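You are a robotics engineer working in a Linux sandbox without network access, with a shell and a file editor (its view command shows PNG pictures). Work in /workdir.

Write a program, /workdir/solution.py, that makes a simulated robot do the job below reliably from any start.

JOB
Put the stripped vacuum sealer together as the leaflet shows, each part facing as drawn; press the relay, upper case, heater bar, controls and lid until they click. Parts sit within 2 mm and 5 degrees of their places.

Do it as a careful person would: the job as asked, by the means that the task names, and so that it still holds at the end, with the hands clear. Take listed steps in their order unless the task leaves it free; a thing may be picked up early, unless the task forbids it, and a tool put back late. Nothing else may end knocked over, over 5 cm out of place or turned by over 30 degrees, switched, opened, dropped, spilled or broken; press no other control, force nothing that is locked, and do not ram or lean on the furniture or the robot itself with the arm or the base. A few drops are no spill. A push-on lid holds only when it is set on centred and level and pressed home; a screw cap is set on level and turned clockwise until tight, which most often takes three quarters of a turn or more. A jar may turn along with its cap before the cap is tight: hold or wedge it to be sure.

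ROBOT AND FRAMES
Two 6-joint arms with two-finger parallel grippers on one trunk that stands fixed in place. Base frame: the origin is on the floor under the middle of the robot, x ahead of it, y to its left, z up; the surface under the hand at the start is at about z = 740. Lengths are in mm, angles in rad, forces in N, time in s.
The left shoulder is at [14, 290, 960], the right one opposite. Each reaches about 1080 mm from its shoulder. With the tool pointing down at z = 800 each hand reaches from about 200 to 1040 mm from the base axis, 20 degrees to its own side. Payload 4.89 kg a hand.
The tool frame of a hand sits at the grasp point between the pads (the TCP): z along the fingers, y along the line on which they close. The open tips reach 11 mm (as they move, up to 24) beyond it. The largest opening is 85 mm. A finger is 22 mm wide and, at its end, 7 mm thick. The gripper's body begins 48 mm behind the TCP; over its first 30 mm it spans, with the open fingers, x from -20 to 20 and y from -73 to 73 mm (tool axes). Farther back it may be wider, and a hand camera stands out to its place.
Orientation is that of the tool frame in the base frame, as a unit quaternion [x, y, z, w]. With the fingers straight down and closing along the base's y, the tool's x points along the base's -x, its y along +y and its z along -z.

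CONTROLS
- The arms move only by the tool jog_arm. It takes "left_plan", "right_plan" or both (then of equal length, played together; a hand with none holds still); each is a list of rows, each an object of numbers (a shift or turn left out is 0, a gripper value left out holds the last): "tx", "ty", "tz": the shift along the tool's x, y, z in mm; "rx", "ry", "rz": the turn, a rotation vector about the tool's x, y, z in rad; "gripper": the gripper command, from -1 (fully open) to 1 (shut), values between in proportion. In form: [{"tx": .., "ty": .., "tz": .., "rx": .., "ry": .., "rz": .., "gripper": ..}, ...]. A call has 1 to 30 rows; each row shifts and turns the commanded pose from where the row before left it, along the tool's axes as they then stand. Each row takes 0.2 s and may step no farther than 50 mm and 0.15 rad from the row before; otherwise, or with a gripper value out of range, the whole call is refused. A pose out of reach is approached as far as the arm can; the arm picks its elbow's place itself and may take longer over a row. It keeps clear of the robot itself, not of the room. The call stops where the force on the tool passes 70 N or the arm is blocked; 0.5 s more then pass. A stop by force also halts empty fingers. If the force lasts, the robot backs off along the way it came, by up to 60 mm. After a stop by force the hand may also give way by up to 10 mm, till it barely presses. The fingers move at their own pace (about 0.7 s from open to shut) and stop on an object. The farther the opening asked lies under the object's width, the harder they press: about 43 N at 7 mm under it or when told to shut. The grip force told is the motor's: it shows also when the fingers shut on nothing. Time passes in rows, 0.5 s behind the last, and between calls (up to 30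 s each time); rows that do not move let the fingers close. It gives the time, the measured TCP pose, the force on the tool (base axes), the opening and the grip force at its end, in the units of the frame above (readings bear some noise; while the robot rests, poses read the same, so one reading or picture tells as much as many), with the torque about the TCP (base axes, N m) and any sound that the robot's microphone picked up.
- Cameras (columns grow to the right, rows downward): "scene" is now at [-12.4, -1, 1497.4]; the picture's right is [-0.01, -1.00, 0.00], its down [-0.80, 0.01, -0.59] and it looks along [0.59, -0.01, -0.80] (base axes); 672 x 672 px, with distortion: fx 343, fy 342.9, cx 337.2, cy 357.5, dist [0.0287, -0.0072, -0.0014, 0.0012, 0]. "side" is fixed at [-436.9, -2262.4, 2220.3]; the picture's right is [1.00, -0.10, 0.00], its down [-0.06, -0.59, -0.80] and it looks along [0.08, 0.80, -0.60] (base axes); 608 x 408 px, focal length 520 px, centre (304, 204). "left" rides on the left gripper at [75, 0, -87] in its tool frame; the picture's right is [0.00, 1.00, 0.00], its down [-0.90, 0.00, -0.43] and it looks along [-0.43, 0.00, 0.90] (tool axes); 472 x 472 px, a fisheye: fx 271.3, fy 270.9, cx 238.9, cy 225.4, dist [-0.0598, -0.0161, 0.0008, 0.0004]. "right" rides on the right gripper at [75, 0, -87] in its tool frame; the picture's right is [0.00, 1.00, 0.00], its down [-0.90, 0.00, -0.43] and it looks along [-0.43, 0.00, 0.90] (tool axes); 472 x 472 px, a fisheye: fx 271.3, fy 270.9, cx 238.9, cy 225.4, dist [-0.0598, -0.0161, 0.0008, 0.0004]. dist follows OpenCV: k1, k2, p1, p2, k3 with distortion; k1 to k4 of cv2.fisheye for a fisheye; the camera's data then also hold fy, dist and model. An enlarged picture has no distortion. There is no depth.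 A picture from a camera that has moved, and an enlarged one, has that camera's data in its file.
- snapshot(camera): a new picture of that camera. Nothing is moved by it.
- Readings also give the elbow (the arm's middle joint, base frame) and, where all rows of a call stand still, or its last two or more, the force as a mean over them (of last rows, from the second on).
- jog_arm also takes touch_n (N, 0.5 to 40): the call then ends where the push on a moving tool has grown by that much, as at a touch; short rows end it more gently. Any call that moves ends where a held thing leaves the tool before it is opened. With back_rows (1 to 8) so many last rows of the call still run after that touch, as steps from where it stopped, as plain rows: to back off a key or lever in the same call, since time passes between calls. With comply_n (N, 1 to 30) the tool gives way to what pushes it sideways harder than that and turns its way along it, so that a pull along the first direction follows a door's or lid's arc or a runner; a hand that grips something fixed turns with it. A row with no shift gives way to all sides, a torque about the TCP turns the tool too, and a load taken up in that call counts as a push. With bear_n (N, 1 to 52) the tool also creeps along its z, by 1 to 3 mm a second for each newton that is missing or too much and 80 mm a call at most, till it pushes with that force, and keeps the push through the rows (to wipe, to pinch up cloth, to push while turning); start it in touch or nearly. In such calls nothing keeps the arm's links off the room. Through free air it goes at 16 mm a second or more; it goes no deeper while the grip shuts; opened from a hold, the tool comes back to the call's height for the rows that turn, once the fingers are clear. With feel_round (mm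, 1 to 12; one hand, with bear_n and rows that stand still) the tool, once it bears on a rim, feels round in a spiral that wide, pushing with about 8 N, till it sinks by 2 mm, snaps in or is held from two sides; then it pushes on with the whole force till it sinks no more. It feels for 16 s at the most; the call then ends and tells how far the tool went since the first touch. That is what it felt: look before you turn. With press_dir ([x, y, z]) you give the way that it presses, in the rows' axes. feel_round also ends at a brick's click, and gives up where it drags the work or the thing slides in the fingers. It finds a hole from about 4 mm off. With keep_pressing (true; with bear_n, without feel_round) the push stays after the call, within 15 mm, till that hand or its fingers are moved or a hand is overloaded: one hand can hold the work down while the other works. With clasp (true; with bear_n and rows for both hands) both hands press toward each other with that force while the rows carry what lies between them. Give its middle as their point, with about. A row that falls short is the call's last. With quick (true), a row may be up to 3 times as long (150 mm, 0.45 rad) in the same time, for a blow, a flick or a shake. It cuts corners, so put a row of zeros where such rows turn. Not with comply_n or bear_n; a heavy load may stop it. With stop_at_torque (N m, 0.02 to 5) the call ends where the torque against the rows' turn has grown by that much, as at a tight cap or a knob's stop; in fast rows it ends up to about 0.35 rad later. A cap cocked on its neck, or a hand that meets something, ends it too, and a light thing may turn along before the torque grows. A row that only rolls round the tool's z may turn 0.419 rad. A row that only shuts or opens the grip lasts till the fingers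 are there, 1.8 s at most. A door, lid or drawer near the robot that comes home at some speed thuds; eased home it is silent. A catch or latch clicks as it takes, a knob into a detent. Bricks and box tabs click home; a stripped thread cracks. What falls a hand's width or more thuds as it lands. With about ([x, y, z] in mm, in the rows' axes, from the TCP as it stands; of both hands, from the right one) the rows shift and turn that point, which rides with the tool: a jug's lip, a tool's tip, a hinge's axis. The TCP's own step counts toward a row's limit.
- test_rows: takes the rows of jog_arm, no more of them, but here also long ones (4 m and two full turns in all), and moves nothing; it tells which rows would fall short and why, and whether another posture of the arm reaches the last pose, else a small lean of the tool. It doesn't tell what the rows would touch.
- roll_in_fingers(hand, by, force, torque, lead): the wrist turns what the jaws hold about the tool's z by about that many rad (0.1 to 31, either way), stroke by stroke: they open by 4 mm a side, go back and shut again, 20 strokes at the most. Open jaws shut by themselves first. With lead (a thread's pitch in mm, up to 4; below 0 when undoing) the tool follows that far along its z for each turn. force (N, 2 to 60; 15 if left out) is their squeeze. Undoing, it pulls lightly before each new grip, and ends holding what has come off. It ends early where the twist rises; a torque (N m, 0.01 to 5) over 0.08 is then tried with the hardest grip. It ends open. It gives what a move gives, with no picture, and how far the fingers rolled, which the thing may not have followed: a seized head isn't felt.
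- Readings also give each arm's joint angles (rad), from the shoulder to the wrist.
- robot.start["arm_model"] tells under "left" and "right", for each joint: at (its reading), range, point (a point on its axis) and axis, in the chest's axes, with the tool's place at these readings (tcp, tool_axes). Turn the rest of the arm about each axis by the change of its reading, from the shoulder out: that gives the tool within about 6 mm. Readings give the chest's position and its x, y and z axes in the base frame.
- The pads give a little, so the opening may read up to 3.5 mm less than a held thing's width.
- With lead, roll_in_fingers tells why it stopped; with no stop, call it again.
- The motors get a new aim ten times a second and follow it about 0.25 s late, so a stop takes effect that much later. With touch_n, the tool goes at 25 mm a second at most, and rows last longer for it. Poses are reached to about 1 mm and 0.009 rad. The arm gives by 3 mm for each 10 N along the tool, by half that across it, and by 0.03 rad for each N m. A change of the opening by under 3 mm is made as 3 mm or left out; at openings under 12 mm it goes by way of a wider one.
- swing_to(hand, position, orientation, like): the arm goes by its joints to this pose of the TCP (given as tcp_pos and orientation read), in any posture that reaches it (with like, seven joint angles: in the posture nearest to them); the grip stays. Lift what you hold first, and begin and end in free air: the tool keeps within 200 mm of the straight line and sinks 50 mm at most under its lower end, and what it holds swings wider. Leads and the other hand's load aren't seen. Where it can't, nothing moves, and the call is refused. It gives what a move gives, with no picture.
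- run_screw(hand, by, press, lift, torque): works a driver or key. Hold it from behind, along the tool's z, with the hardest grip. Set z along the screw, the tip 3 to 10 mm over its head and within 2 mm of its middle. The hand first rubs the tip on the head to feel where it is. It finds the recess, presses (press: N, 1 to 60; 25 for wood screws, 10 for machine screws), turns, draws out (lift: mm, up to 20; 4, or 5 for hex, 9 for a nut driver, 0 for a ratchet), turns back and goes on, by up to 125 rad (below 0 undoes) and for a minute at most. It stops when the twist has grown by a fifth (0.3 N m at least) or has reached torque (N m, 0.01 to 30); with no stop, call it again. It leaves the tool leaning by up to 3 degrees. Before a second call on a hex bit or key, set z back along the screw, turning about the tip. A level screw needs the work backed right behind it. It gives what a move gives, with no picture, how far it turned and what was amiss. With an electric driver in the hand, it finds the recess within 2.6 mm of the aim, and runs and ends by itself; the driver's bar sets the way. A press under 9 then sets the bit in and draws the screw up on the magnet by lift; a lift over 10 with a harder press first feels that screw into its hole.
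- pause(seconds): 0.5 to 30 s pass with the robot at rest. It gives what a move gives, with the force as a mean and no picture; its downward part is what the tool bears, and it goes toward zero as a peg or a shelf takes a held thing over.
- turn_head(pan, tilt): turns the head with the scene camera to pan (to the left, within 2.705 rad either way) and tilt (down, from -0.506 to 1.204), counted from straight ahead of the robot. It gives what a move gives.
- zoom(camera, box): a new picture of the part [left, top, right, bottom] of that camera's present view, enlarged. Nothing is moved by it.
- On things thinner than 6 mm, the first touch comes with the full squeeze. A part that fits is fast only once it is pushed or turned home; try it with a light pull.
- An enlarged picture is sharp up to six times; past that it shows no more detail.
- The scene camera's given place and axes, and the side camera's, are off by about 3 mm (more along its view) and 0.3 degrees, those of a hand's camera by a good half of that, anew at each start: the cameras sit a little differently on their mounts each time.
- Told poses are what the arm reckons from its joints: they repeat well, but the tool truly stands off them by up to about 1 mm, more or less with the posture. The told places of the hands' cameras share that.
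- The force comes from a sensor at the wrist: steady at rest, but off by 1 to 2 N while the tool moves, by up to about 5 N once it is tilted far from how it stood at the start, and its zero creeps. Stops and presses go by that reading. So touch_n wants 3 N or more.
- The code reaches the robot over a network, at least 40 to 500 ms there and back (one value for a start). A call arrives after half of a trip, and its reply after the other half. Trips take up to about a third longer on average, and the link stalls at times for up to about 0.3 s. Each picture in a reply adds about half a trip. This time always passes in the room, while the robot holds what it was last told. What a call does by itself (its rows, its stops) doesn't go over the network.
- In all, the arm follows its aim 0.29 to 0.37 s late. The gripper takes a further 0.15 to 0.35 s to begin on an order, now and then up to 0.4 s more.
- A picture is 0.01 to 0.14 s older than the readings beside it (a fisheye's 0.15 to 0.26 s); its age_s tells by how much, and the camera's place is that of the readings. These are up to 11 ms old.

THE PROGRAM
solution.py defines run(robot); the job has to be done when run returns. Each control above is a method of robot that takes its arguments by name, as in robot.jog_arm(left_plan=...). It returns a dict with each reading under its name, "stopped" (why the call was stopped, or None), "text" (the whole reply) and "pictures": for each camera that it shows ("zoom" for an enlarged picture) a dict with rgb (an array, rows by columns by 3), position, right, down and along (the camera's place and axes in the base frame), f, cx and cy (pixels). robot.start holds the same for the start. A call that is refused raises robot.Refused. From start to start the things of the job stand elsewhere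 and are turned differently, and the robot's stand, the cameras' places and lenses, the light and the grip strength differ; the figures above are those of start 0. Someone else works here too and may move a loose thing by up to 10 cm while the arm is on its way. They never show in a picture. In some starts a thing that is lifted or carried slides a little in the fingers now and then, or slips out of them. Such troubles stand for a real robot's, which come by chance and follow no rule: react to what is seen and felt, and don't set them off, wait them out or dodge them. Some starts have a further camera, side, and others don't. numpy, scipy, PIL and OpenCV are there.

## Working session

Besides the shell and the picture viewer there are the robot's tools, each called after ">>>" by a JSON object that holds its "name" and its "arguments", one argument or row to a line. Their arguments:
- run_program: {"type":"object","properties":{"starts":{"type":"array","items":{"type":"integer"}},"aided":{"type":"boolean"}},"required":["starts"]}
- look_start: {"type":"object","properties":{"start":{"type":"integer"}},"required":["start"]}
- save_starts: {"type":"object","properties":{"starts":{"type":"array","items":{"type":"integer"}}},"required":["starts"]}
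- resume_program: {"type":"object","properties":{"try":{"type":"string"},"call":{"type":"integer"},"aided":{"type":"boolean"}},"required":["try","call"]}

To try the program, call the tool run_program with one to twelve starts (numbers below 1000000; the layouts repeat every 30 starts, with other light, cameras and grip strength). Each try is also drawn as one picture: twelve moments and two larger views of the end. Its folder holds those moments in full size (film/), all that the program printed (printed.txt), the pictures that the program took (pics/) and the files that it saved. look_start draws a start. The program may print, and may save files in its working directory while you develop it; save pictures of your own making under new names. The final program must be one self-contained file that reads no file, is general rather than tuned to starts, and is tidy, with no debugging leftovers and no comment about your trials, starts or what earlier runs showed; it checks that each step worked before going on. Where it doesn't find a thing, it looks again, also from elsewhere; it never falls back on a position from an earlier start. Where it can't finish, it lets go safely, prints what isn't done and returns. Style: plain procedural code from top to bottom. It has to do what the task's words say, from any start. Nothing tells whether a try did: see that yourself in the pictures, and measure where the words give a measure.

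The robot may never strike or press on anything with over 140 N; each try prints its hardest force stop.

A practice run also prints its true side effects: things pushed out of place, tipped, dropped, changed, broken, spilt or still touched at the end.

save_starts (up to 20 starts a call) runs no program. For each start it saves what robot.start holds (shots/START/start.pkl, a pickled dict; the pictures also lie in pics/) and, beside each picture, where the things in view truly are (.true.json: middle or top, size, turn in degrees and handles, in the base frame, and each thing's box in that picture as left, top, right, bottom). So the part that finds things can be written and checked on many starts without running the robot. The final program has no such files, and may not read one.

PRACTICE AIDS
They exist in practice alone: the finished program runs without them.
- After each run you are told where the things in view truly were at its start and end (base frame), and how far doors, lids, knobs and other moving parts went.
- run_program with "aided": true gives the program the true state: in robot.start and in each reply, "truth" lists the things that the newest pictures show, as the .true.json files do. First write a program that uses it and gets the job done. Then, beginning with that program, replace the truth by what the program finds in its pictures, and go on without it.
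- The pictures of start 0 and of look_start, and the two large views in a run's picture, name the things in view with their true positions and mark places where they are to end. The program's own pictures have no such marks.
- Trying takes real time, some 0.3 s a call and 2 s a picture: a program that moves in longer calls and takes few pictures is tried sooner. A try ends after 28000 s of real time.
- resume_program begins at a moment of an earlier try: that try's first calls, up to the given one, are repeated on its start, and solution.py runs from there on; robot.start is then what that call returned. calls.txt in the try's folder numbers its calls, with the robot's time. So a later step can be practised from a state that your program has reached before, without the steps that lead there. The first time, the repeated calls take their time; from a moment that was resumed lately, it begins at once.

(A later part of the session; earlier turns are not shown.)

View /workdir/pics/m.png

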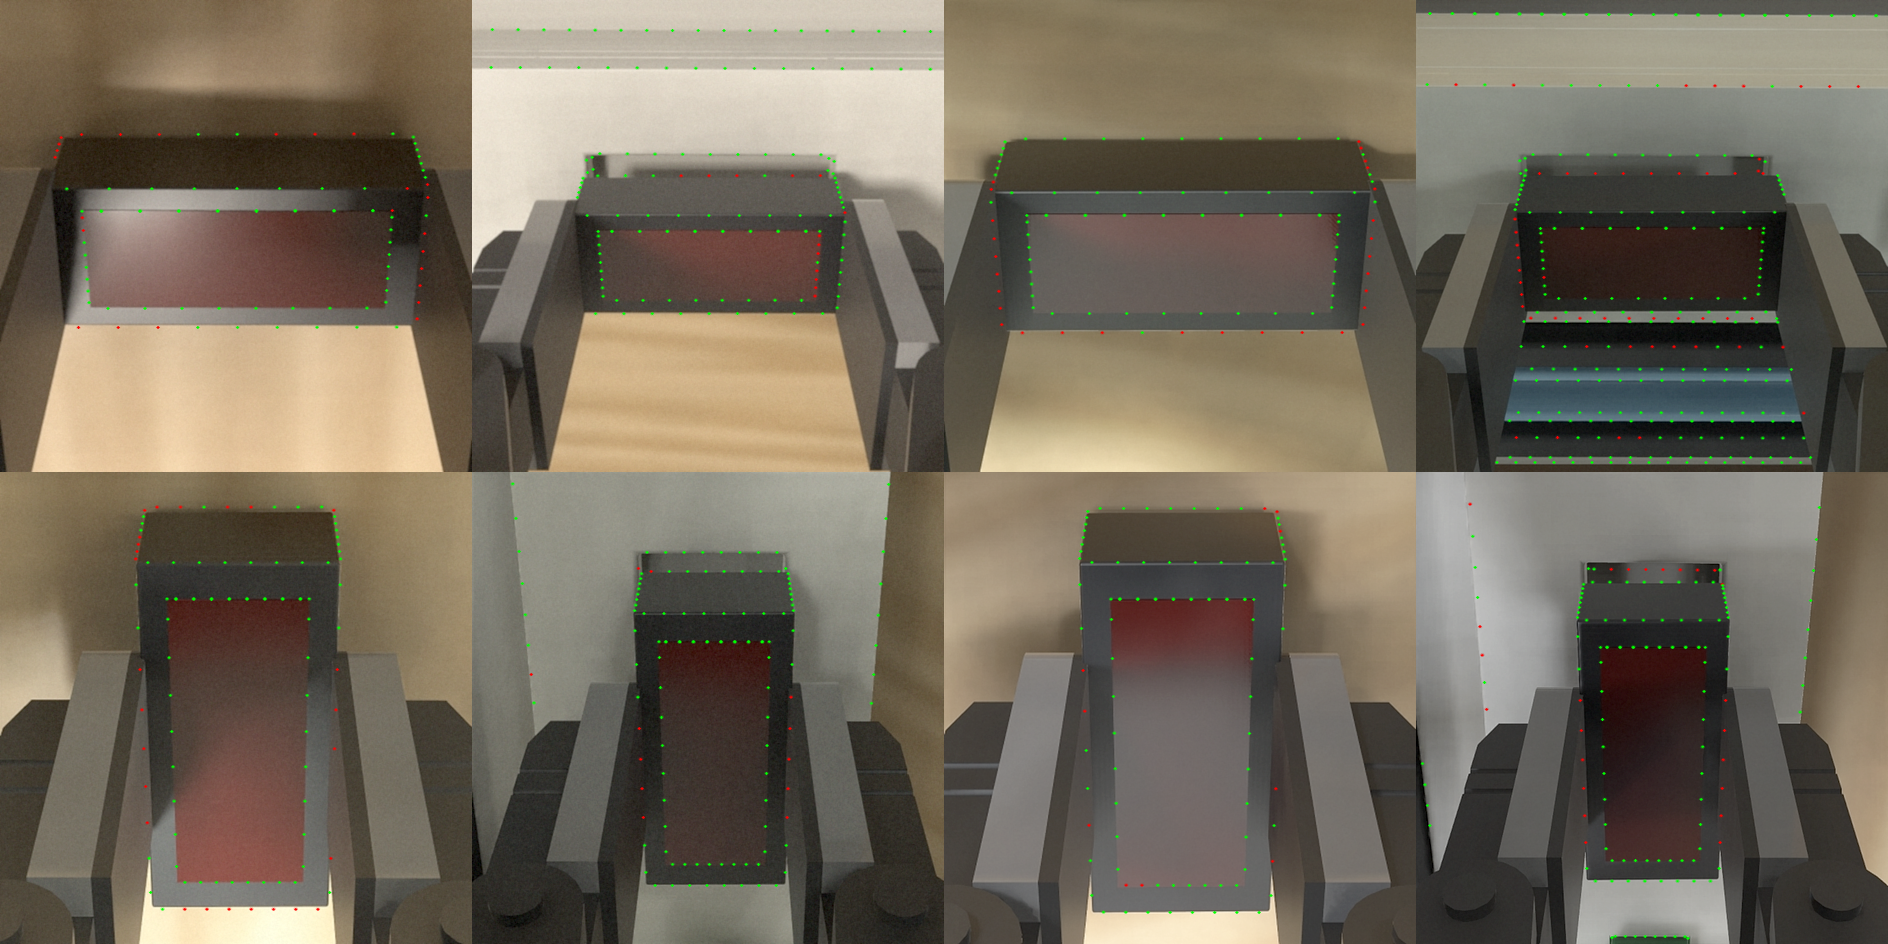

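```bash
cd /workdir && wc -l src/*.py dev/*.py && cat src/a_geom.py src/b_parts.py
```

```text
   331 src/a_geom.py
   104 src/b_parts.py
   206 src/c_find.py
   219 src/d_hand.py
   205 src/e_table.py
   246 src/f_pick.py
   245 src/g_seat.py
    78 dev/ba.py
    24 dev/c1.py
    32 dev/c2.py
    24 dev/c3.py
    22 dev/c4.py
    34 dev/d1.py
     9 dev/d2.py
    34 dev/d3.py
     7 dev/d4.py
    40 dev/d5.py
    17 dev/d6.py
    23 dev/e1.py
    22 dev/e2.py
    44 dev/e3.py
    85 dev/e4.py
    38 dev/e5.py
   100 dev/e6.py
     8 dev/ed.py
    17 dev/f1.py
    17 dev/f2.py
     8 dev/f3.py
    10 dev/f4.py
    79 dev/hook.py
    22 dev/lib.py
    32 dev/m1.py
    20 dev/m10.py
    27 dev/m11.py
     7 dev/m12.py
    18 dev/m2.py
    41 dev/m3.py
    21 dev/m4.py
    17 dev/m5.py
    28 dev/m6.py
    39 dev/m7.py
    51 dev/m8.py
    32 dev/m9.py
    15 dev/mont.py
    12 dev/p1.py
     9 dev/r1.py
    30 dev/rect.py
    21 dev/res.py
    20 dev/s.py
    12 dev/t1.py
     2 dev/upto.py
    28 dev/v.py
    12 dev/w.py
     9 dev/w2.py
     9 dev/w3.py
    12 dev/w4.py
    24 dev/x1.py
    32 dev/x2.py
    62 dev/xlib.py
  2992 total
from functools import lru_cache

import cv2
import numpy as np
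from scipy.spatial.transform import Rotation

# ---------------------------------------------------------------- poses


def spin(vector):
    return Rotation.from_rotvec(np.asarray(vector, float)).as_matrix()


def spin_of(matrix):
    return Rotation.from_matrix(matrix[:3, :3]).as_rotvec()


def pose(place=(0, 0, 0), axes=None):
    result = np.eye(4)
    result[:3, 3] = place
    if axes is not None:
        result[:3, :3] = axes
    return result


def flat(x, y, z, yaw=0.0):
    return pose((x, y, z), spin((0, 0, yaw)))


def carry(frame, points):
    return np.asarray(points, float) @ frame[:3, :3].T + frame[:3, 3]


def unit(vectors):
    return vectors / np.maximum(np.linalg.norm(vectors, axis=-1, keepdims=True), 1e-9)


def wrap(angle):
    return (angle + np.pi) % (2 * np.pi) - np.pi


inverse = np.linalg.inv
UP = np.array([0.0, 0, 1])

# ---------------------------------------------------------------- shapes
# A shape is a list of pieces. A piece has bounding planes (it hides what lies behind it), edges, or both.
# An edge is a row: its two ends, the normals of its two faces, and 1 where it shows as a crease.


def prism(rings, colour=None, drawn=True):
    """A convex solid through a stack of equally long, anticlockwise rings of points."""
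    rings = np.asarray(rings, float)
    after = np.roll(rings, -1, 1)
    count = rings.shape[1]
    sides = unit(np.cross(after[:-1] - rings[:-1] + after[1:] - rings[1:], rings[1:] - rings[:-1]))
    axis = unit(np.cross(rings[0, 1] - rings[0, 0], rings[0, 2] - rings[0, 1]))
    caps = np.tile(axis, (1, count, 1))
    layers = np.concatenate([-caps, sides, caps])
    around = np.concatenate([rings, after, layers[:-1], layers[1:]], -1).reshape(-1, 12)
    upward = np.concatenate([rings[:-1], rings[1:], np.roll(sides, 1, 1), sides], -1).reshape(-1, 12)
    edges = np.vstack([around, upward])
    edges = np.column_stack([edges, (edges[:, 6:9] * edges[:, 9:12]).sum(1) < 0.8])
    normals = np.vstack([sides.reshape(-1, 3), -axis, axis])
    anchors = np.vstack([rings[:-1].reshape(-1, 3), rings[0, 0], rings[-1, 0]])
    return dict(planes=np.column_stack([normals, (normals * anchors).sum(1)]), corners=rings.reshape(-1, 3),
                edges=edges if drawn else edges[:0], colour=colour)


def oblong(x, y, length, width, z, cut=0.0):
    a, b = length / 2, width / 2
    if not cut:
        return [(x + a, y - b, z), (x + a, y + b, z), (x - a, y + b, z), (x - a, y - b, z)]
    return [(x + u, y + v, z) for u, v in ((a, cut - b), (a, b - cut), (a - cut, b), (cut - a, b),
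                                           (-a, b - cut), (-a, cut - b), (cut - a, -b), (a - cut, -b))]


def block(x, y, length, width, low, high, colour=None, foot=0.0, head=0.0, cut=0.0, drawn=True):
    """An upright box, with chamfers round its foot and head and on its upright edges."""
    steps = ([(low, foot)] if foot else []) + [(low + foot, 0), (high - head, 0)] + ([(high, head)] if head else [])
    return prism([oblong(x, y, length - 2 * i, width - 2 * i, z, cut) for z, i in steps], colour, drawn)


def drum(x, y, steps, colour=None, lying=False):
    """A round solid through (height, radius) steps; a lying one has its axis along x, at (y, z) = (x, y)."""
    turns = np.arange(32) * np.pi / 16
    rings = np.array([np.column_stack([x + r * np.cos(turns), y + r * np.sin(turns), z + 0 * turns])
                      for z, r in steps])
    return prism(rings[..., [2, 0, 1]] if lying else rings, colour)


def lines(points, closed=True, normal=(0, 0, 1)):
    points = np.asarray(points, float)
    ends = np.column_stack([points, np.roll(points, -1, 0)])[:None if closed else -1]
    return dict(edges=np.column_stack([ends, np.tile([*normal, *normal, 1], (len(ends), 1))]))


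def circle(x, y, z, radius):
    turns = np.arange(16) * np.pi / 8
    return lines(np.column_stack([x + radius * np.cos(turns), y + radius * np.sin(turns), z + 0 * turns]))


def slab(x, y, length, width, low, high, holes, colour=None):
    """The hiding pieces of a plate with holes (x, y, length, width) right through it."""
    cuts = sorted({y - width / 2, y + width / 2} | {h[1] + s * h[3] / 2 for h in holes for s in (-1, 1)})
    pieces = []
    for near, far in zip(cuts, cuts[1:]):
        crossed = sorted(h for h in holes if abs((near + far) / 2 - h[1]) < h[3] / 2)
        ends = [x - length / 2] + [h[0] + s * h[2] / 2 for h in crossed for s in (-1, 1)] + [x + length / 2]
        pieces += [block((a + b) / 2, (near + far) / 2, b - a, far - near, low, high, colour, drawn=False)
                   for a, b in zip(ends[::2], ends[1::2])]
    return pieces


def recess(x, y, length, width, low, high):
    return [lines(oblong(x, y, length, width, z)) for z in (low, high)]


def hollow(x, y, length, width, inner_length, inner_width, low, high, colour=None, floor=None):
    """Four walls round a hole."""
    return ([dict(edges=block(x, y, length, width, low, high)['edges'])]
            + recess(x, y, inner_length, inner_width, low if floor is None else floor, high)
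            + slab(x, y, length, width, low, high, [(x, y, inner_length, inner_width)], colour))


def moved(piece, by):
    result = dict(piece, edges=piece['edges'] + np.r_[by, by, np.zeros(7)])
    if 'planes' in piece:
        normals = piece['planes'][:, :3]
        result.update(corners=piece['corners'] + by,
                      planes=np.column_stack([normals, piece['planes'][:, 3] + normals @ by]))
    return result


def shape(pieces):
    """Join the pieces and set points along their edges; those on long edges count for less."""
    solids = [p for p in pieces if 'planes' in p]
    edges = np.vstack([p['edges'] for p in pieces])
    lengths = np.linalg.norm(edges[:, 3:6] - edges[:, :3], axis=1)
    counts = np.maximum(np.round(lengths / np.clip(lengths / 8, 1.3, 5)), 1).astype(int)
    index = np.repeat(np.arange(len(edges)), counts)
    share = np.concatenate([(np.arange(n) + 0.5) / n for n in counts])
    rows = edges[index]
    corners = np.vstack([edges[:, :3], edges[:, 3:6]] + [p['corners'] for p in solids])
    return dict(edges=edges, index=index, share=share, solids=solids, corners=corners,
                points=rows[:, :3] + share[:, None] * (rows[:, 3:6] - rows[:, :3]),
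                ways=unit(rows[:, 3:6] - rows[:, :3]), faces=rows[:, 6:12].reshape(-1, 2, 3),
                crease=rows[:, 12] > 0, weight=np.minimum(lengths / 1.3, np.sqrt(12 / lengths)).clip(0, 1)[index],
                planes=np.vstack([p['planes'] for p in solids]),
                starts=np.cumsum([0] + [len(p['planes']) for p in solids[:-1]]),
                middle=(corners.min(0) + corners.max(0)) / 2, size=np.ptp(corners, axis=0))


def box_points(middle, size, spacing):
    steps = [np.linspace(-0.5, 0.5, int(extent / spacing) + 2) for extent in size]
    shares = np.stack(np.meshgrid(*steps), -1).reshape(-1, 3)
    return middle + size * shares[np.abs(shares).max(1) == 0.5]


def box_corners(model, frame, margin=0):
    return carry(frame, box_points(model['middle'], model['size'] + 2 * margin, 1e3))


def strike(model, origins, rays, swell=0.0):
    """How far each ray runs before it enters each solid of the model; infinite where it misses."""
    normals, offsets = model['planes'][:, :3], model['planes'][:, 3]
    rate = rays @ normals.T
    reach = (offsets + swell - origins @ normals.T) / np.where(np.abs(rate) < 1e-9, 1e-9, rate)
    enter = np.maximum(np.maximum.reduceat(np.where(rate <= -1e-9, reach, 0), model['starts'], 1), 0)
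    leave = np.minimum.reduceat(np.where(rate > -1e-9, reach, 1e9), model['starts'], 1)
    return np.where(leave > enter + 0.02, enter, np.inf)


def hidden(model, frame, points, eye):
    back = inverse(frame)
    points = carry(back, points)
    return np.isfinite(strike(model, points, unit(carry(back, eye) - points), -0.05)).any(1)


def in_sight(model, frame, eye, others=(), among=True):
    """The indices of the model's edge points that an eye sees, past the other (model, frame) pairs."""
    local = carry(inverse(frame), eye)
    facing = np.einsum('ijk,ik->ij', model['faces'], local - model['points']) > 0
    seen = np.flatnonzero(among & ((facing[:, 0] != facing[:, 1]) | (model['crease'] & facing.any(1))))
    for other, place in [(model, frame), *others]:
        seen = seen[~hidden(other, place, carry(frame, model['points'][seen]), eye)]
    return seen


# ---------------------------------------------------------------- fitting shapes to pictures
# A view holds a picture without distortion: image, f, centre and the camera's frame.

SCATTER = (np.arange(5000)[:, None] * 1.1127757 ** -np.arange(1.0, 7) + 0.5) % 1 - 0.5


def project(view, points):
    local = carry(inverse(view['frame']), points)
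    return view['f'] * local[..., :2] / np.maximum(local[..., 2:], 1) + view['centre']


def sample(image, pixels):
    grid = pixels.astype(np.float32).reshape(len(pixels), -1, 2)
    found = cv2.remap(image, grid, None, cv2.INTER_LINEAR, borderMode=cv2.BORDER_REPLICATE)
    return found.reshape(pixels.shape[:-1] + image.shape[2:])


def look_up(image, pixels):
    x, y = np.moveaxis(np.clip(np.round(pixels), 0, np.array(image.shape[1::-1]) - 1).astype(int), -1, 0)
    return image[y, x]


def within(view, pixels):
    return ((pixels > 4) & (pixels < np.array(view['image'].shape[1::-1]) - 5)).all(-1)


def edges_in(view, model, frame, others=()):
    """The visible edge points that lie within the picture: indices, places, pixels and pixel normals."""
    points = carry(frame, model['points'])
    pixels = project(view, points)
    seen = in_sight(model, frame, view['frame'][:3, 3], others, within(view, pixels))
    along = project(view, points[seen] + model['ways'][seen] @ frame[:3, :3].T) - pixels[seen]
    return seen, points[seen], pixels[seen], unit(along)[:, ::-1] * (1, -1)


def contrast(view, pixels, normals, reach):
    """How clear an edge there is, from 0 to 1, at each whole pixel across the given edge points."""
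    across = np.arange(-reach - 2, reach + 3)[None, :, None, None] * normals[:, None, None]
    along = np.array([-3, -1.5, 0, 1.5, 3])[None, None, :, None] * (normals[:, ::-1] * (1, -1))[:, None, None]
    profile = sample(view['image'], pixels[:, None, None] + across + along).mean(2)
    slope = np.linalg.norm(profile[:, 2:] - profile[:, :-2], axis=-1)
    before, here, after = slope[:, :-2], slope[:, 1:-1], slope[:, 2:]
    peak = (here >= before) & (here > after)
    offset = np.arange(-reach, reach + 1) + 0.5 * (after - before) / np.maximum(2 * here - before - after, 1e-6)
    return np.where(peak, here ** 2 / (here ** 2 + view['grain'] ** 2), 0), np.where(peak, offset, 0)


def match(view, pixels, normals, spread):
    """For each edge point, the offset of the likeliest edge in the picture and the trust in it."""
    clear, offset = contrast(view, pixels, normals, int(2.5 * spread) + 1)
    merit = clear * np.exp(-0.5 * (offset / spread) ** 2)
    best = (np.arange(len(pixels)), merit.argmax(1))
    return offset[best], merit[best]


def pull(view, points, normals, pivot):
    """How far each edge point moves across its edge, in pixels, for a shift in space and a turn about the pivot."""
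    local = carry(inverse(view['frame']), points)
    slope = np.column_stack([normals, -(normals * local[:, :2]).sum(1) / local[:, 2]])
    rows = (slope * view['f'] / local[:, 2:]) @ view['frame'][:3, :3].T
    return np.column_stack([rows, np.cross(points - pivot, rows)])


def nudge(frame, pivot, step):
    turn = spin(step[3:])
    return pose(pivot + step[:3] - turn @ pivot, turn) @ frame


def camera_frame(picture):
    return pose(picture['position'], spin(spin_of(np.column_stack([picture[k] for k in ('right', 'down', 'along')]))))


def make_view(picture, frame):
    image = cv2.GaussianBlur((picture['rgb'].astype(np.float32) + 8) ** 0.7, (0, 0), 0.8)
    slope = np.linalg.norm(cv2.blur(image[:, 2:] - image[:, :-2], (1, 7)), axis=-1)
    return dict(frame=frame, f=picture['f'], centre=np.array([picture['cx'], picture['cy']]) - 0.5,
                rgb=picture['rgb'], image=image, grain=3.5 * float(np.percentile(slope, 40)) + 0.1)


def pixel_size(view, point):
    return carry(inverse(view['frame']), point)[2] / view['f']


def fit(views, model, frame, doubt, spreads, others=(), axes=np.eye(3)):
    """Draw a pose onto the pictures' edges. Doubt is how far it may shift along and turn about the axes.
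    Gives the pose and the share of its edges that the pictures bear out."""
    first, merit = frame, 0.0
    basis = np.kron(np.eye(2), axes)
    stiffness = basis @ np.diag(np.asarray(doubt, float) ** -2) @ basis.T
    for spread in spreads:
        pivot = carry(frame, model['middle'])
        normal = stiffness.copy()
        drive = stiffness @ np.r_[carry(first, model['middle']) - pivot, spin_of(first @ inverse(frame))]
        merits, weights = [], []
        for view in views:
            seen, points, pixels, normals = edges_in(view, model, frame, others)
            if len(seen) < 4:
                continue
            size = pixel_size(view, points.mean(0))
            blur = max(spread / size, 1.1)
            offsets, trust = match(view, pixels, normals, blur)
            rows = pull(view, points, normals, pivot)
            weight = trust * model['weight'][seen] / blur ** 2
            normal += rows.T @ (rows * weight[:, None])
            drive += rows.T @ (weight * offsets)
            merits.append(trust)
            weights.append(model['weight'][seen])
        if not merits:
            return frame, 0.0
        merit = float(np.average(np.concatenate(merits), weights=np.concatenate(weights)))
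        frame = nudge(frame, pivot, np.linalg.solve(normal, drive))
    return frame, merit


def scan(views, model, frame, reach, leeway, others, axes):
    """Of many poses within reach (shifts along and turns about the axes), the few whose edges match best."""
    pivot = carry(frame, model['middle'])
    steps = 2 * SCATTER * reach @ np.kron(np.eye(2), axes).T
    scores = np.zeros(len(steps))
    for view in views:
        seen, points, pixels, normals = edges_in(view, model, frame, others)
        some = slice(None, None, len(seen) // 700 + 1)
        if len(seen) >= 4:
            offsets = np.round(pull(view, points[some], normals[some], pivot) @ steps.T).astype(int).clip(-120, 120)
            most, blur = np.abs(offsets).max() + 2, max(leeway / pixel_size(view, points.mean(0)), 0.8)
            clear = contrast(view, pixels[some], normals[some], most)[0]
            eased = np.max([np.roll(clear, k, 1) * np.exp(-0.5 * (k / blur) ** 2)
                            for k in range(-int(2.5 * blur), int(2.5 * blur) + 1)], 0)
            scores += model['weight'][seen][some] @ np.take_along_axis(eased, offsets + most, 1)
    corners, found = box_corners(model, np.eye(4)), []
    for step in steps[np.argsort(-scores * (1 - 0.02 * (SCATTER ** 2).sum(1)))[:150]]:
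        tried = nudge(frame, pivot, step)
        if len(found) < 3 and all(np.abs(carry(tried - other, corners)).max() > 3 * leeway for other in found):
            found.append(tried)
    return found


def refine(views, model, frame, reach, others=(), axes=np.eye(3)):
    """The pose within reach of a given one that the views bear out best, and the share of its edges that they show."""
    reach = np.asarray(reach, float)
    doubt = np.maximum(reach, 1e-4) / 2
    return max((fit(views, model, start, doubt, (0.6, 0.45, 0.35, 0.25, 0.2, 0.15, 0.12), others, axes)
                for start in scan(views, model, frame, reach, 0.45, others, axes)), key=lambda entry: entry[1])


# ---------------------------------------------------------------- the sealer's parts
# Each part has its origin in the middle of its foot. In a case, x runs to the right and y to the rear.

FLOOR, DECK, RIDGE = 6.0, 22.0, 42.0
POCKETS = [(-94, 40, 46, 36), (0, 40, 84, 28), (90, 40, 22, 18), (100, -25, 18, 18), (48, -25, 20, 15)]
RIDGE_HOLES = [(-30, 42, 44.8, 20.8)] + [(x, 42, 20.8, 14.8) for x in (32, 67, 102)]
DECK_HOLES = [(0, -55, 200.8, 10.8)] + [(s * x, y, a, b) for s in (-1, 1) for x, y, a, b in
                                        ((85, 7, 15, 7), (111, -30, 5.8, 12.8), (129, -30, 12.8, 24.8))]


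def lower_case():
    pieces = hollow(0, 0, 280, 132, 274.4, 126.4, 0, 20, 'dark', FLOOR) + [
        block(0, 0, 280, 132, 0, FLOOR, 'dark', drawn=False)]
    for x, y, length, width in POCKETS:
        pieces += [dict(edges=block(x, y, length + 6.8, width + 6.8, FLOOR, 12)['edges']),
                   lines(oblong(x, y, length + 3, width + 3, 12)),
                   *recess(x, y, length + 0.8, width + 0.8, FLOOR, 11),
                   *slab(x, y, length + 6.8, width + 6.8, FLOOR, 11.5, [(x, y, length + 2, width + 2)],
                         'white' if x == 48 else 'dark')]
    for s in (-1, 1):
        pieces += [drum(-52 + 42 * s, -25 + 11 * s, [(FLOOR, 4.8), (11, 4.8)], 'dark'),
                   drum(-52 + 42 * s, -25 + 11 * s, [(11, 2), (17, 2), (19, 0.6)], 'dark'),
                   drum(-52 + 42 * s, -25 - 11 * s, [(FLOOR, 3.8), (11, 3.8)], 'dark')]
        pieces += [prism([oblong(133 * s, y, a, a, z) for a, z in ((8, FLOOR), (8, 23), (3, 28))], 'dark')
                   for y in (-59, 59)]
    return pieces


def upper_case():
    outline = [(-66, 0), (-66, DECK), (15, DECK), (15, RIDGE), (66, RIDGE), (66, 0)]
    wide, narrow = (0, -21, 200.8, 36.8), (0, -21, 180.8, 16.8)
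    pieces = [block(0, 0, 280, 132, 0, DECK - 8, 'white', drawn=False), lines(oblong(0, 0, 280, 132, 0)),
              drum(-97, 42, [(RIDGE, 3), (51, 3), (52, 2)], 'white')]
    pieces += [lines([(140 * s, y, z) for y, z in outline], False, (0.7 * s, 0, 0.7)) for s in (-1, 1)]
    pieces += [lines([(-140, y, z), (140, y, z)], False) for y, z in outline[1:-1]]
    pieces += [edge for hole in RIDGE_HOLES for edge in recess(*hole, RIDGE - 6, RIDGE)]
    pieces += [edge for hole in DECK_HOLES for edge in recess(*hole, DECK - 8, DECK)]
    return (pieces + recess(*wide, DECK - 4, DECK) + recess(*narrow, DECK - 8, DECK - 4)
            + slab(0, 0, 280, 132, DECK - 8, DECK - 4, DECK_HOLES + [narrow], 'white')
            + slab(0, 0, 280, 132, DECK - 4, DECK, DECK_HOLES + [wide], 'white')
            + slab(0, 40.5, 280, 51, DECK, RIDGE, RIDGE_HOLES, 'white')
            + [block(0, 40.5, 280, 51, DECK, RIDGE - 6, 'white', drawn=False)])


def rounded(piece):
    """A piece with soft edges, of which only the outline shows."""
    return dict(piece, edges=piece['edges'] * np.r_[np.ones(12), 0])


def nipple(x, low):
    return drum(x, 0, [(low, 2.5), (34, 2.5), (35, 1.5)])


def both(make):
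    return make(-1) + make(1)


def lid():
    return [rounded(block(0, 0, 233.2, 56.2, 14.2, 25.4, 'dark', 1.7, 1.7, 1.7))] + both(lambda s: [
        rounded(block(85 * s, 33, 13.4, 14, 15.4, 22.4, 'dark', 0.8, 0.8, 0.8)),
        block(85 * s, 37.3, 14, 6, 0, 16.4, 'dark', 0.8), block(111 * s, 0.5, 5, 12, 0, 14.2, 'dark', 0.8)])


def key(colour):
    return [rounded(block(0, 0, 20, 14, 0, 14, colour, 1.2, 0.5, 0.6)), lines(oblong(0, 0, 19.6, 13.6, 13.8))]


def gasket(squash=1.0):
    return hollow(0, 0, 199.4, 35.4 * squash, 186, 22 * squash, 0, 11.8, 'black')


SHAPES = {
    'lower case': lower_case(),
    'upper case': upper_case(),
    'valve': [block(0, 0, 22, 18, 0, 26.5, 'red', 1.2), block(0, 0, 22.2, 18.2, 11.5, 17, 'orange'), nipple(0, 26.5)],
    'pump': [block(0, 0, 84, 28, 0, 5, 'black', 1.2), block(27, 0, 30, 27.6, 5, 27, 'black', head=0.6),
             drum(0, 17.3, [(-38.6, 12.4), (12, 12.4)], 'metal', True), nipple(30, 27)],
    'transformer': [block(0, 0, 46, 36, 0, 8.5, 'black', 1.2), block(0, 0, 46, 17.6, 8.5, 38, 'dark'),
                    block(0, 0, 29.4, 35.6, 9, 33, 'yellow', 1.3, 1.3, 1.3)],
    'pipe': [drum(0, 12, [(-30, 5), (30, 5)], 'teal', True)] + both(
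        lambda s: [drum(30 * s, 0, [(0, 6.5), (17, 6.5)], 'teal')]),
    'filter': [drum(0, 0, [(0, 7.8), (1.2, 9), (20, 9)], 'cream')],
    'relay': [block(0, 0, 20, 15, 0, 20, 'purple', 1.2)],
    'board': [block(0, 0, 100, 36, 0, 1.6, 'green'), block(0, 0, 24, 24, 1.6, 16, 'green')] + both(lambda s: [
        circle(42 * s, 11 * s, 1.6, 2.5), drum(30 * s, -8 * s, [(1.6, 4), (12.6, 4)], 'black'),
        block(24 * s, 8 * s, 10, 6, 1.6, 2.4, 'black')]),
    'tray': [dict(edges=rounded(block(0, 0, 180, 16, 0, 14, None, 0.8, 0.7))['edges']),
             lines(oblong(0, 0, 174.4, 10.4, 13.4)),
             *slab(0, 0, 178.6, 14.6, 0.8, 13.5, [(0, 0, 174.8, 10.8)], 'sky'),
             block(0, 0, 178, 14, 0, 2, 'sky', drawn=False)],
    'heater': [block(0, 0, 200, 10, 0, 12, 'brown', 0.8), block(0, 0, 194, 2.8, 12, 12.1)],
    'gasket': gasket(),
    'knob': [drum(0, 0, [(0, 10.8), (1.2, 12), (14, 12)], 'metal')],
    'catch': [block(0, 0, 12, 24, 0, 18, 'grey', 1.2, 0.5, 0.5)],
    'display': [block(0, 0, 44, 20, 0, 14, 'black', 1.2), block(0, 0, 36, 14, 14, 14.1, 'wine')],
    'green key': key('green'),
    'orange key': key('orange'),
    'blue key': key('blue'),
    'lid': lid(),
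}
SYMMETRY = {'lower case': 1, 'upper case': 1, 'pump': 1, 'lid': 1, 'filter': 32, 'knob': 32}
MODELS = {kind: dict(shape(pieces), symmetry=SYMMETRY.get(kind, 2)) for kind, pieces in SHAPES.items()}
```

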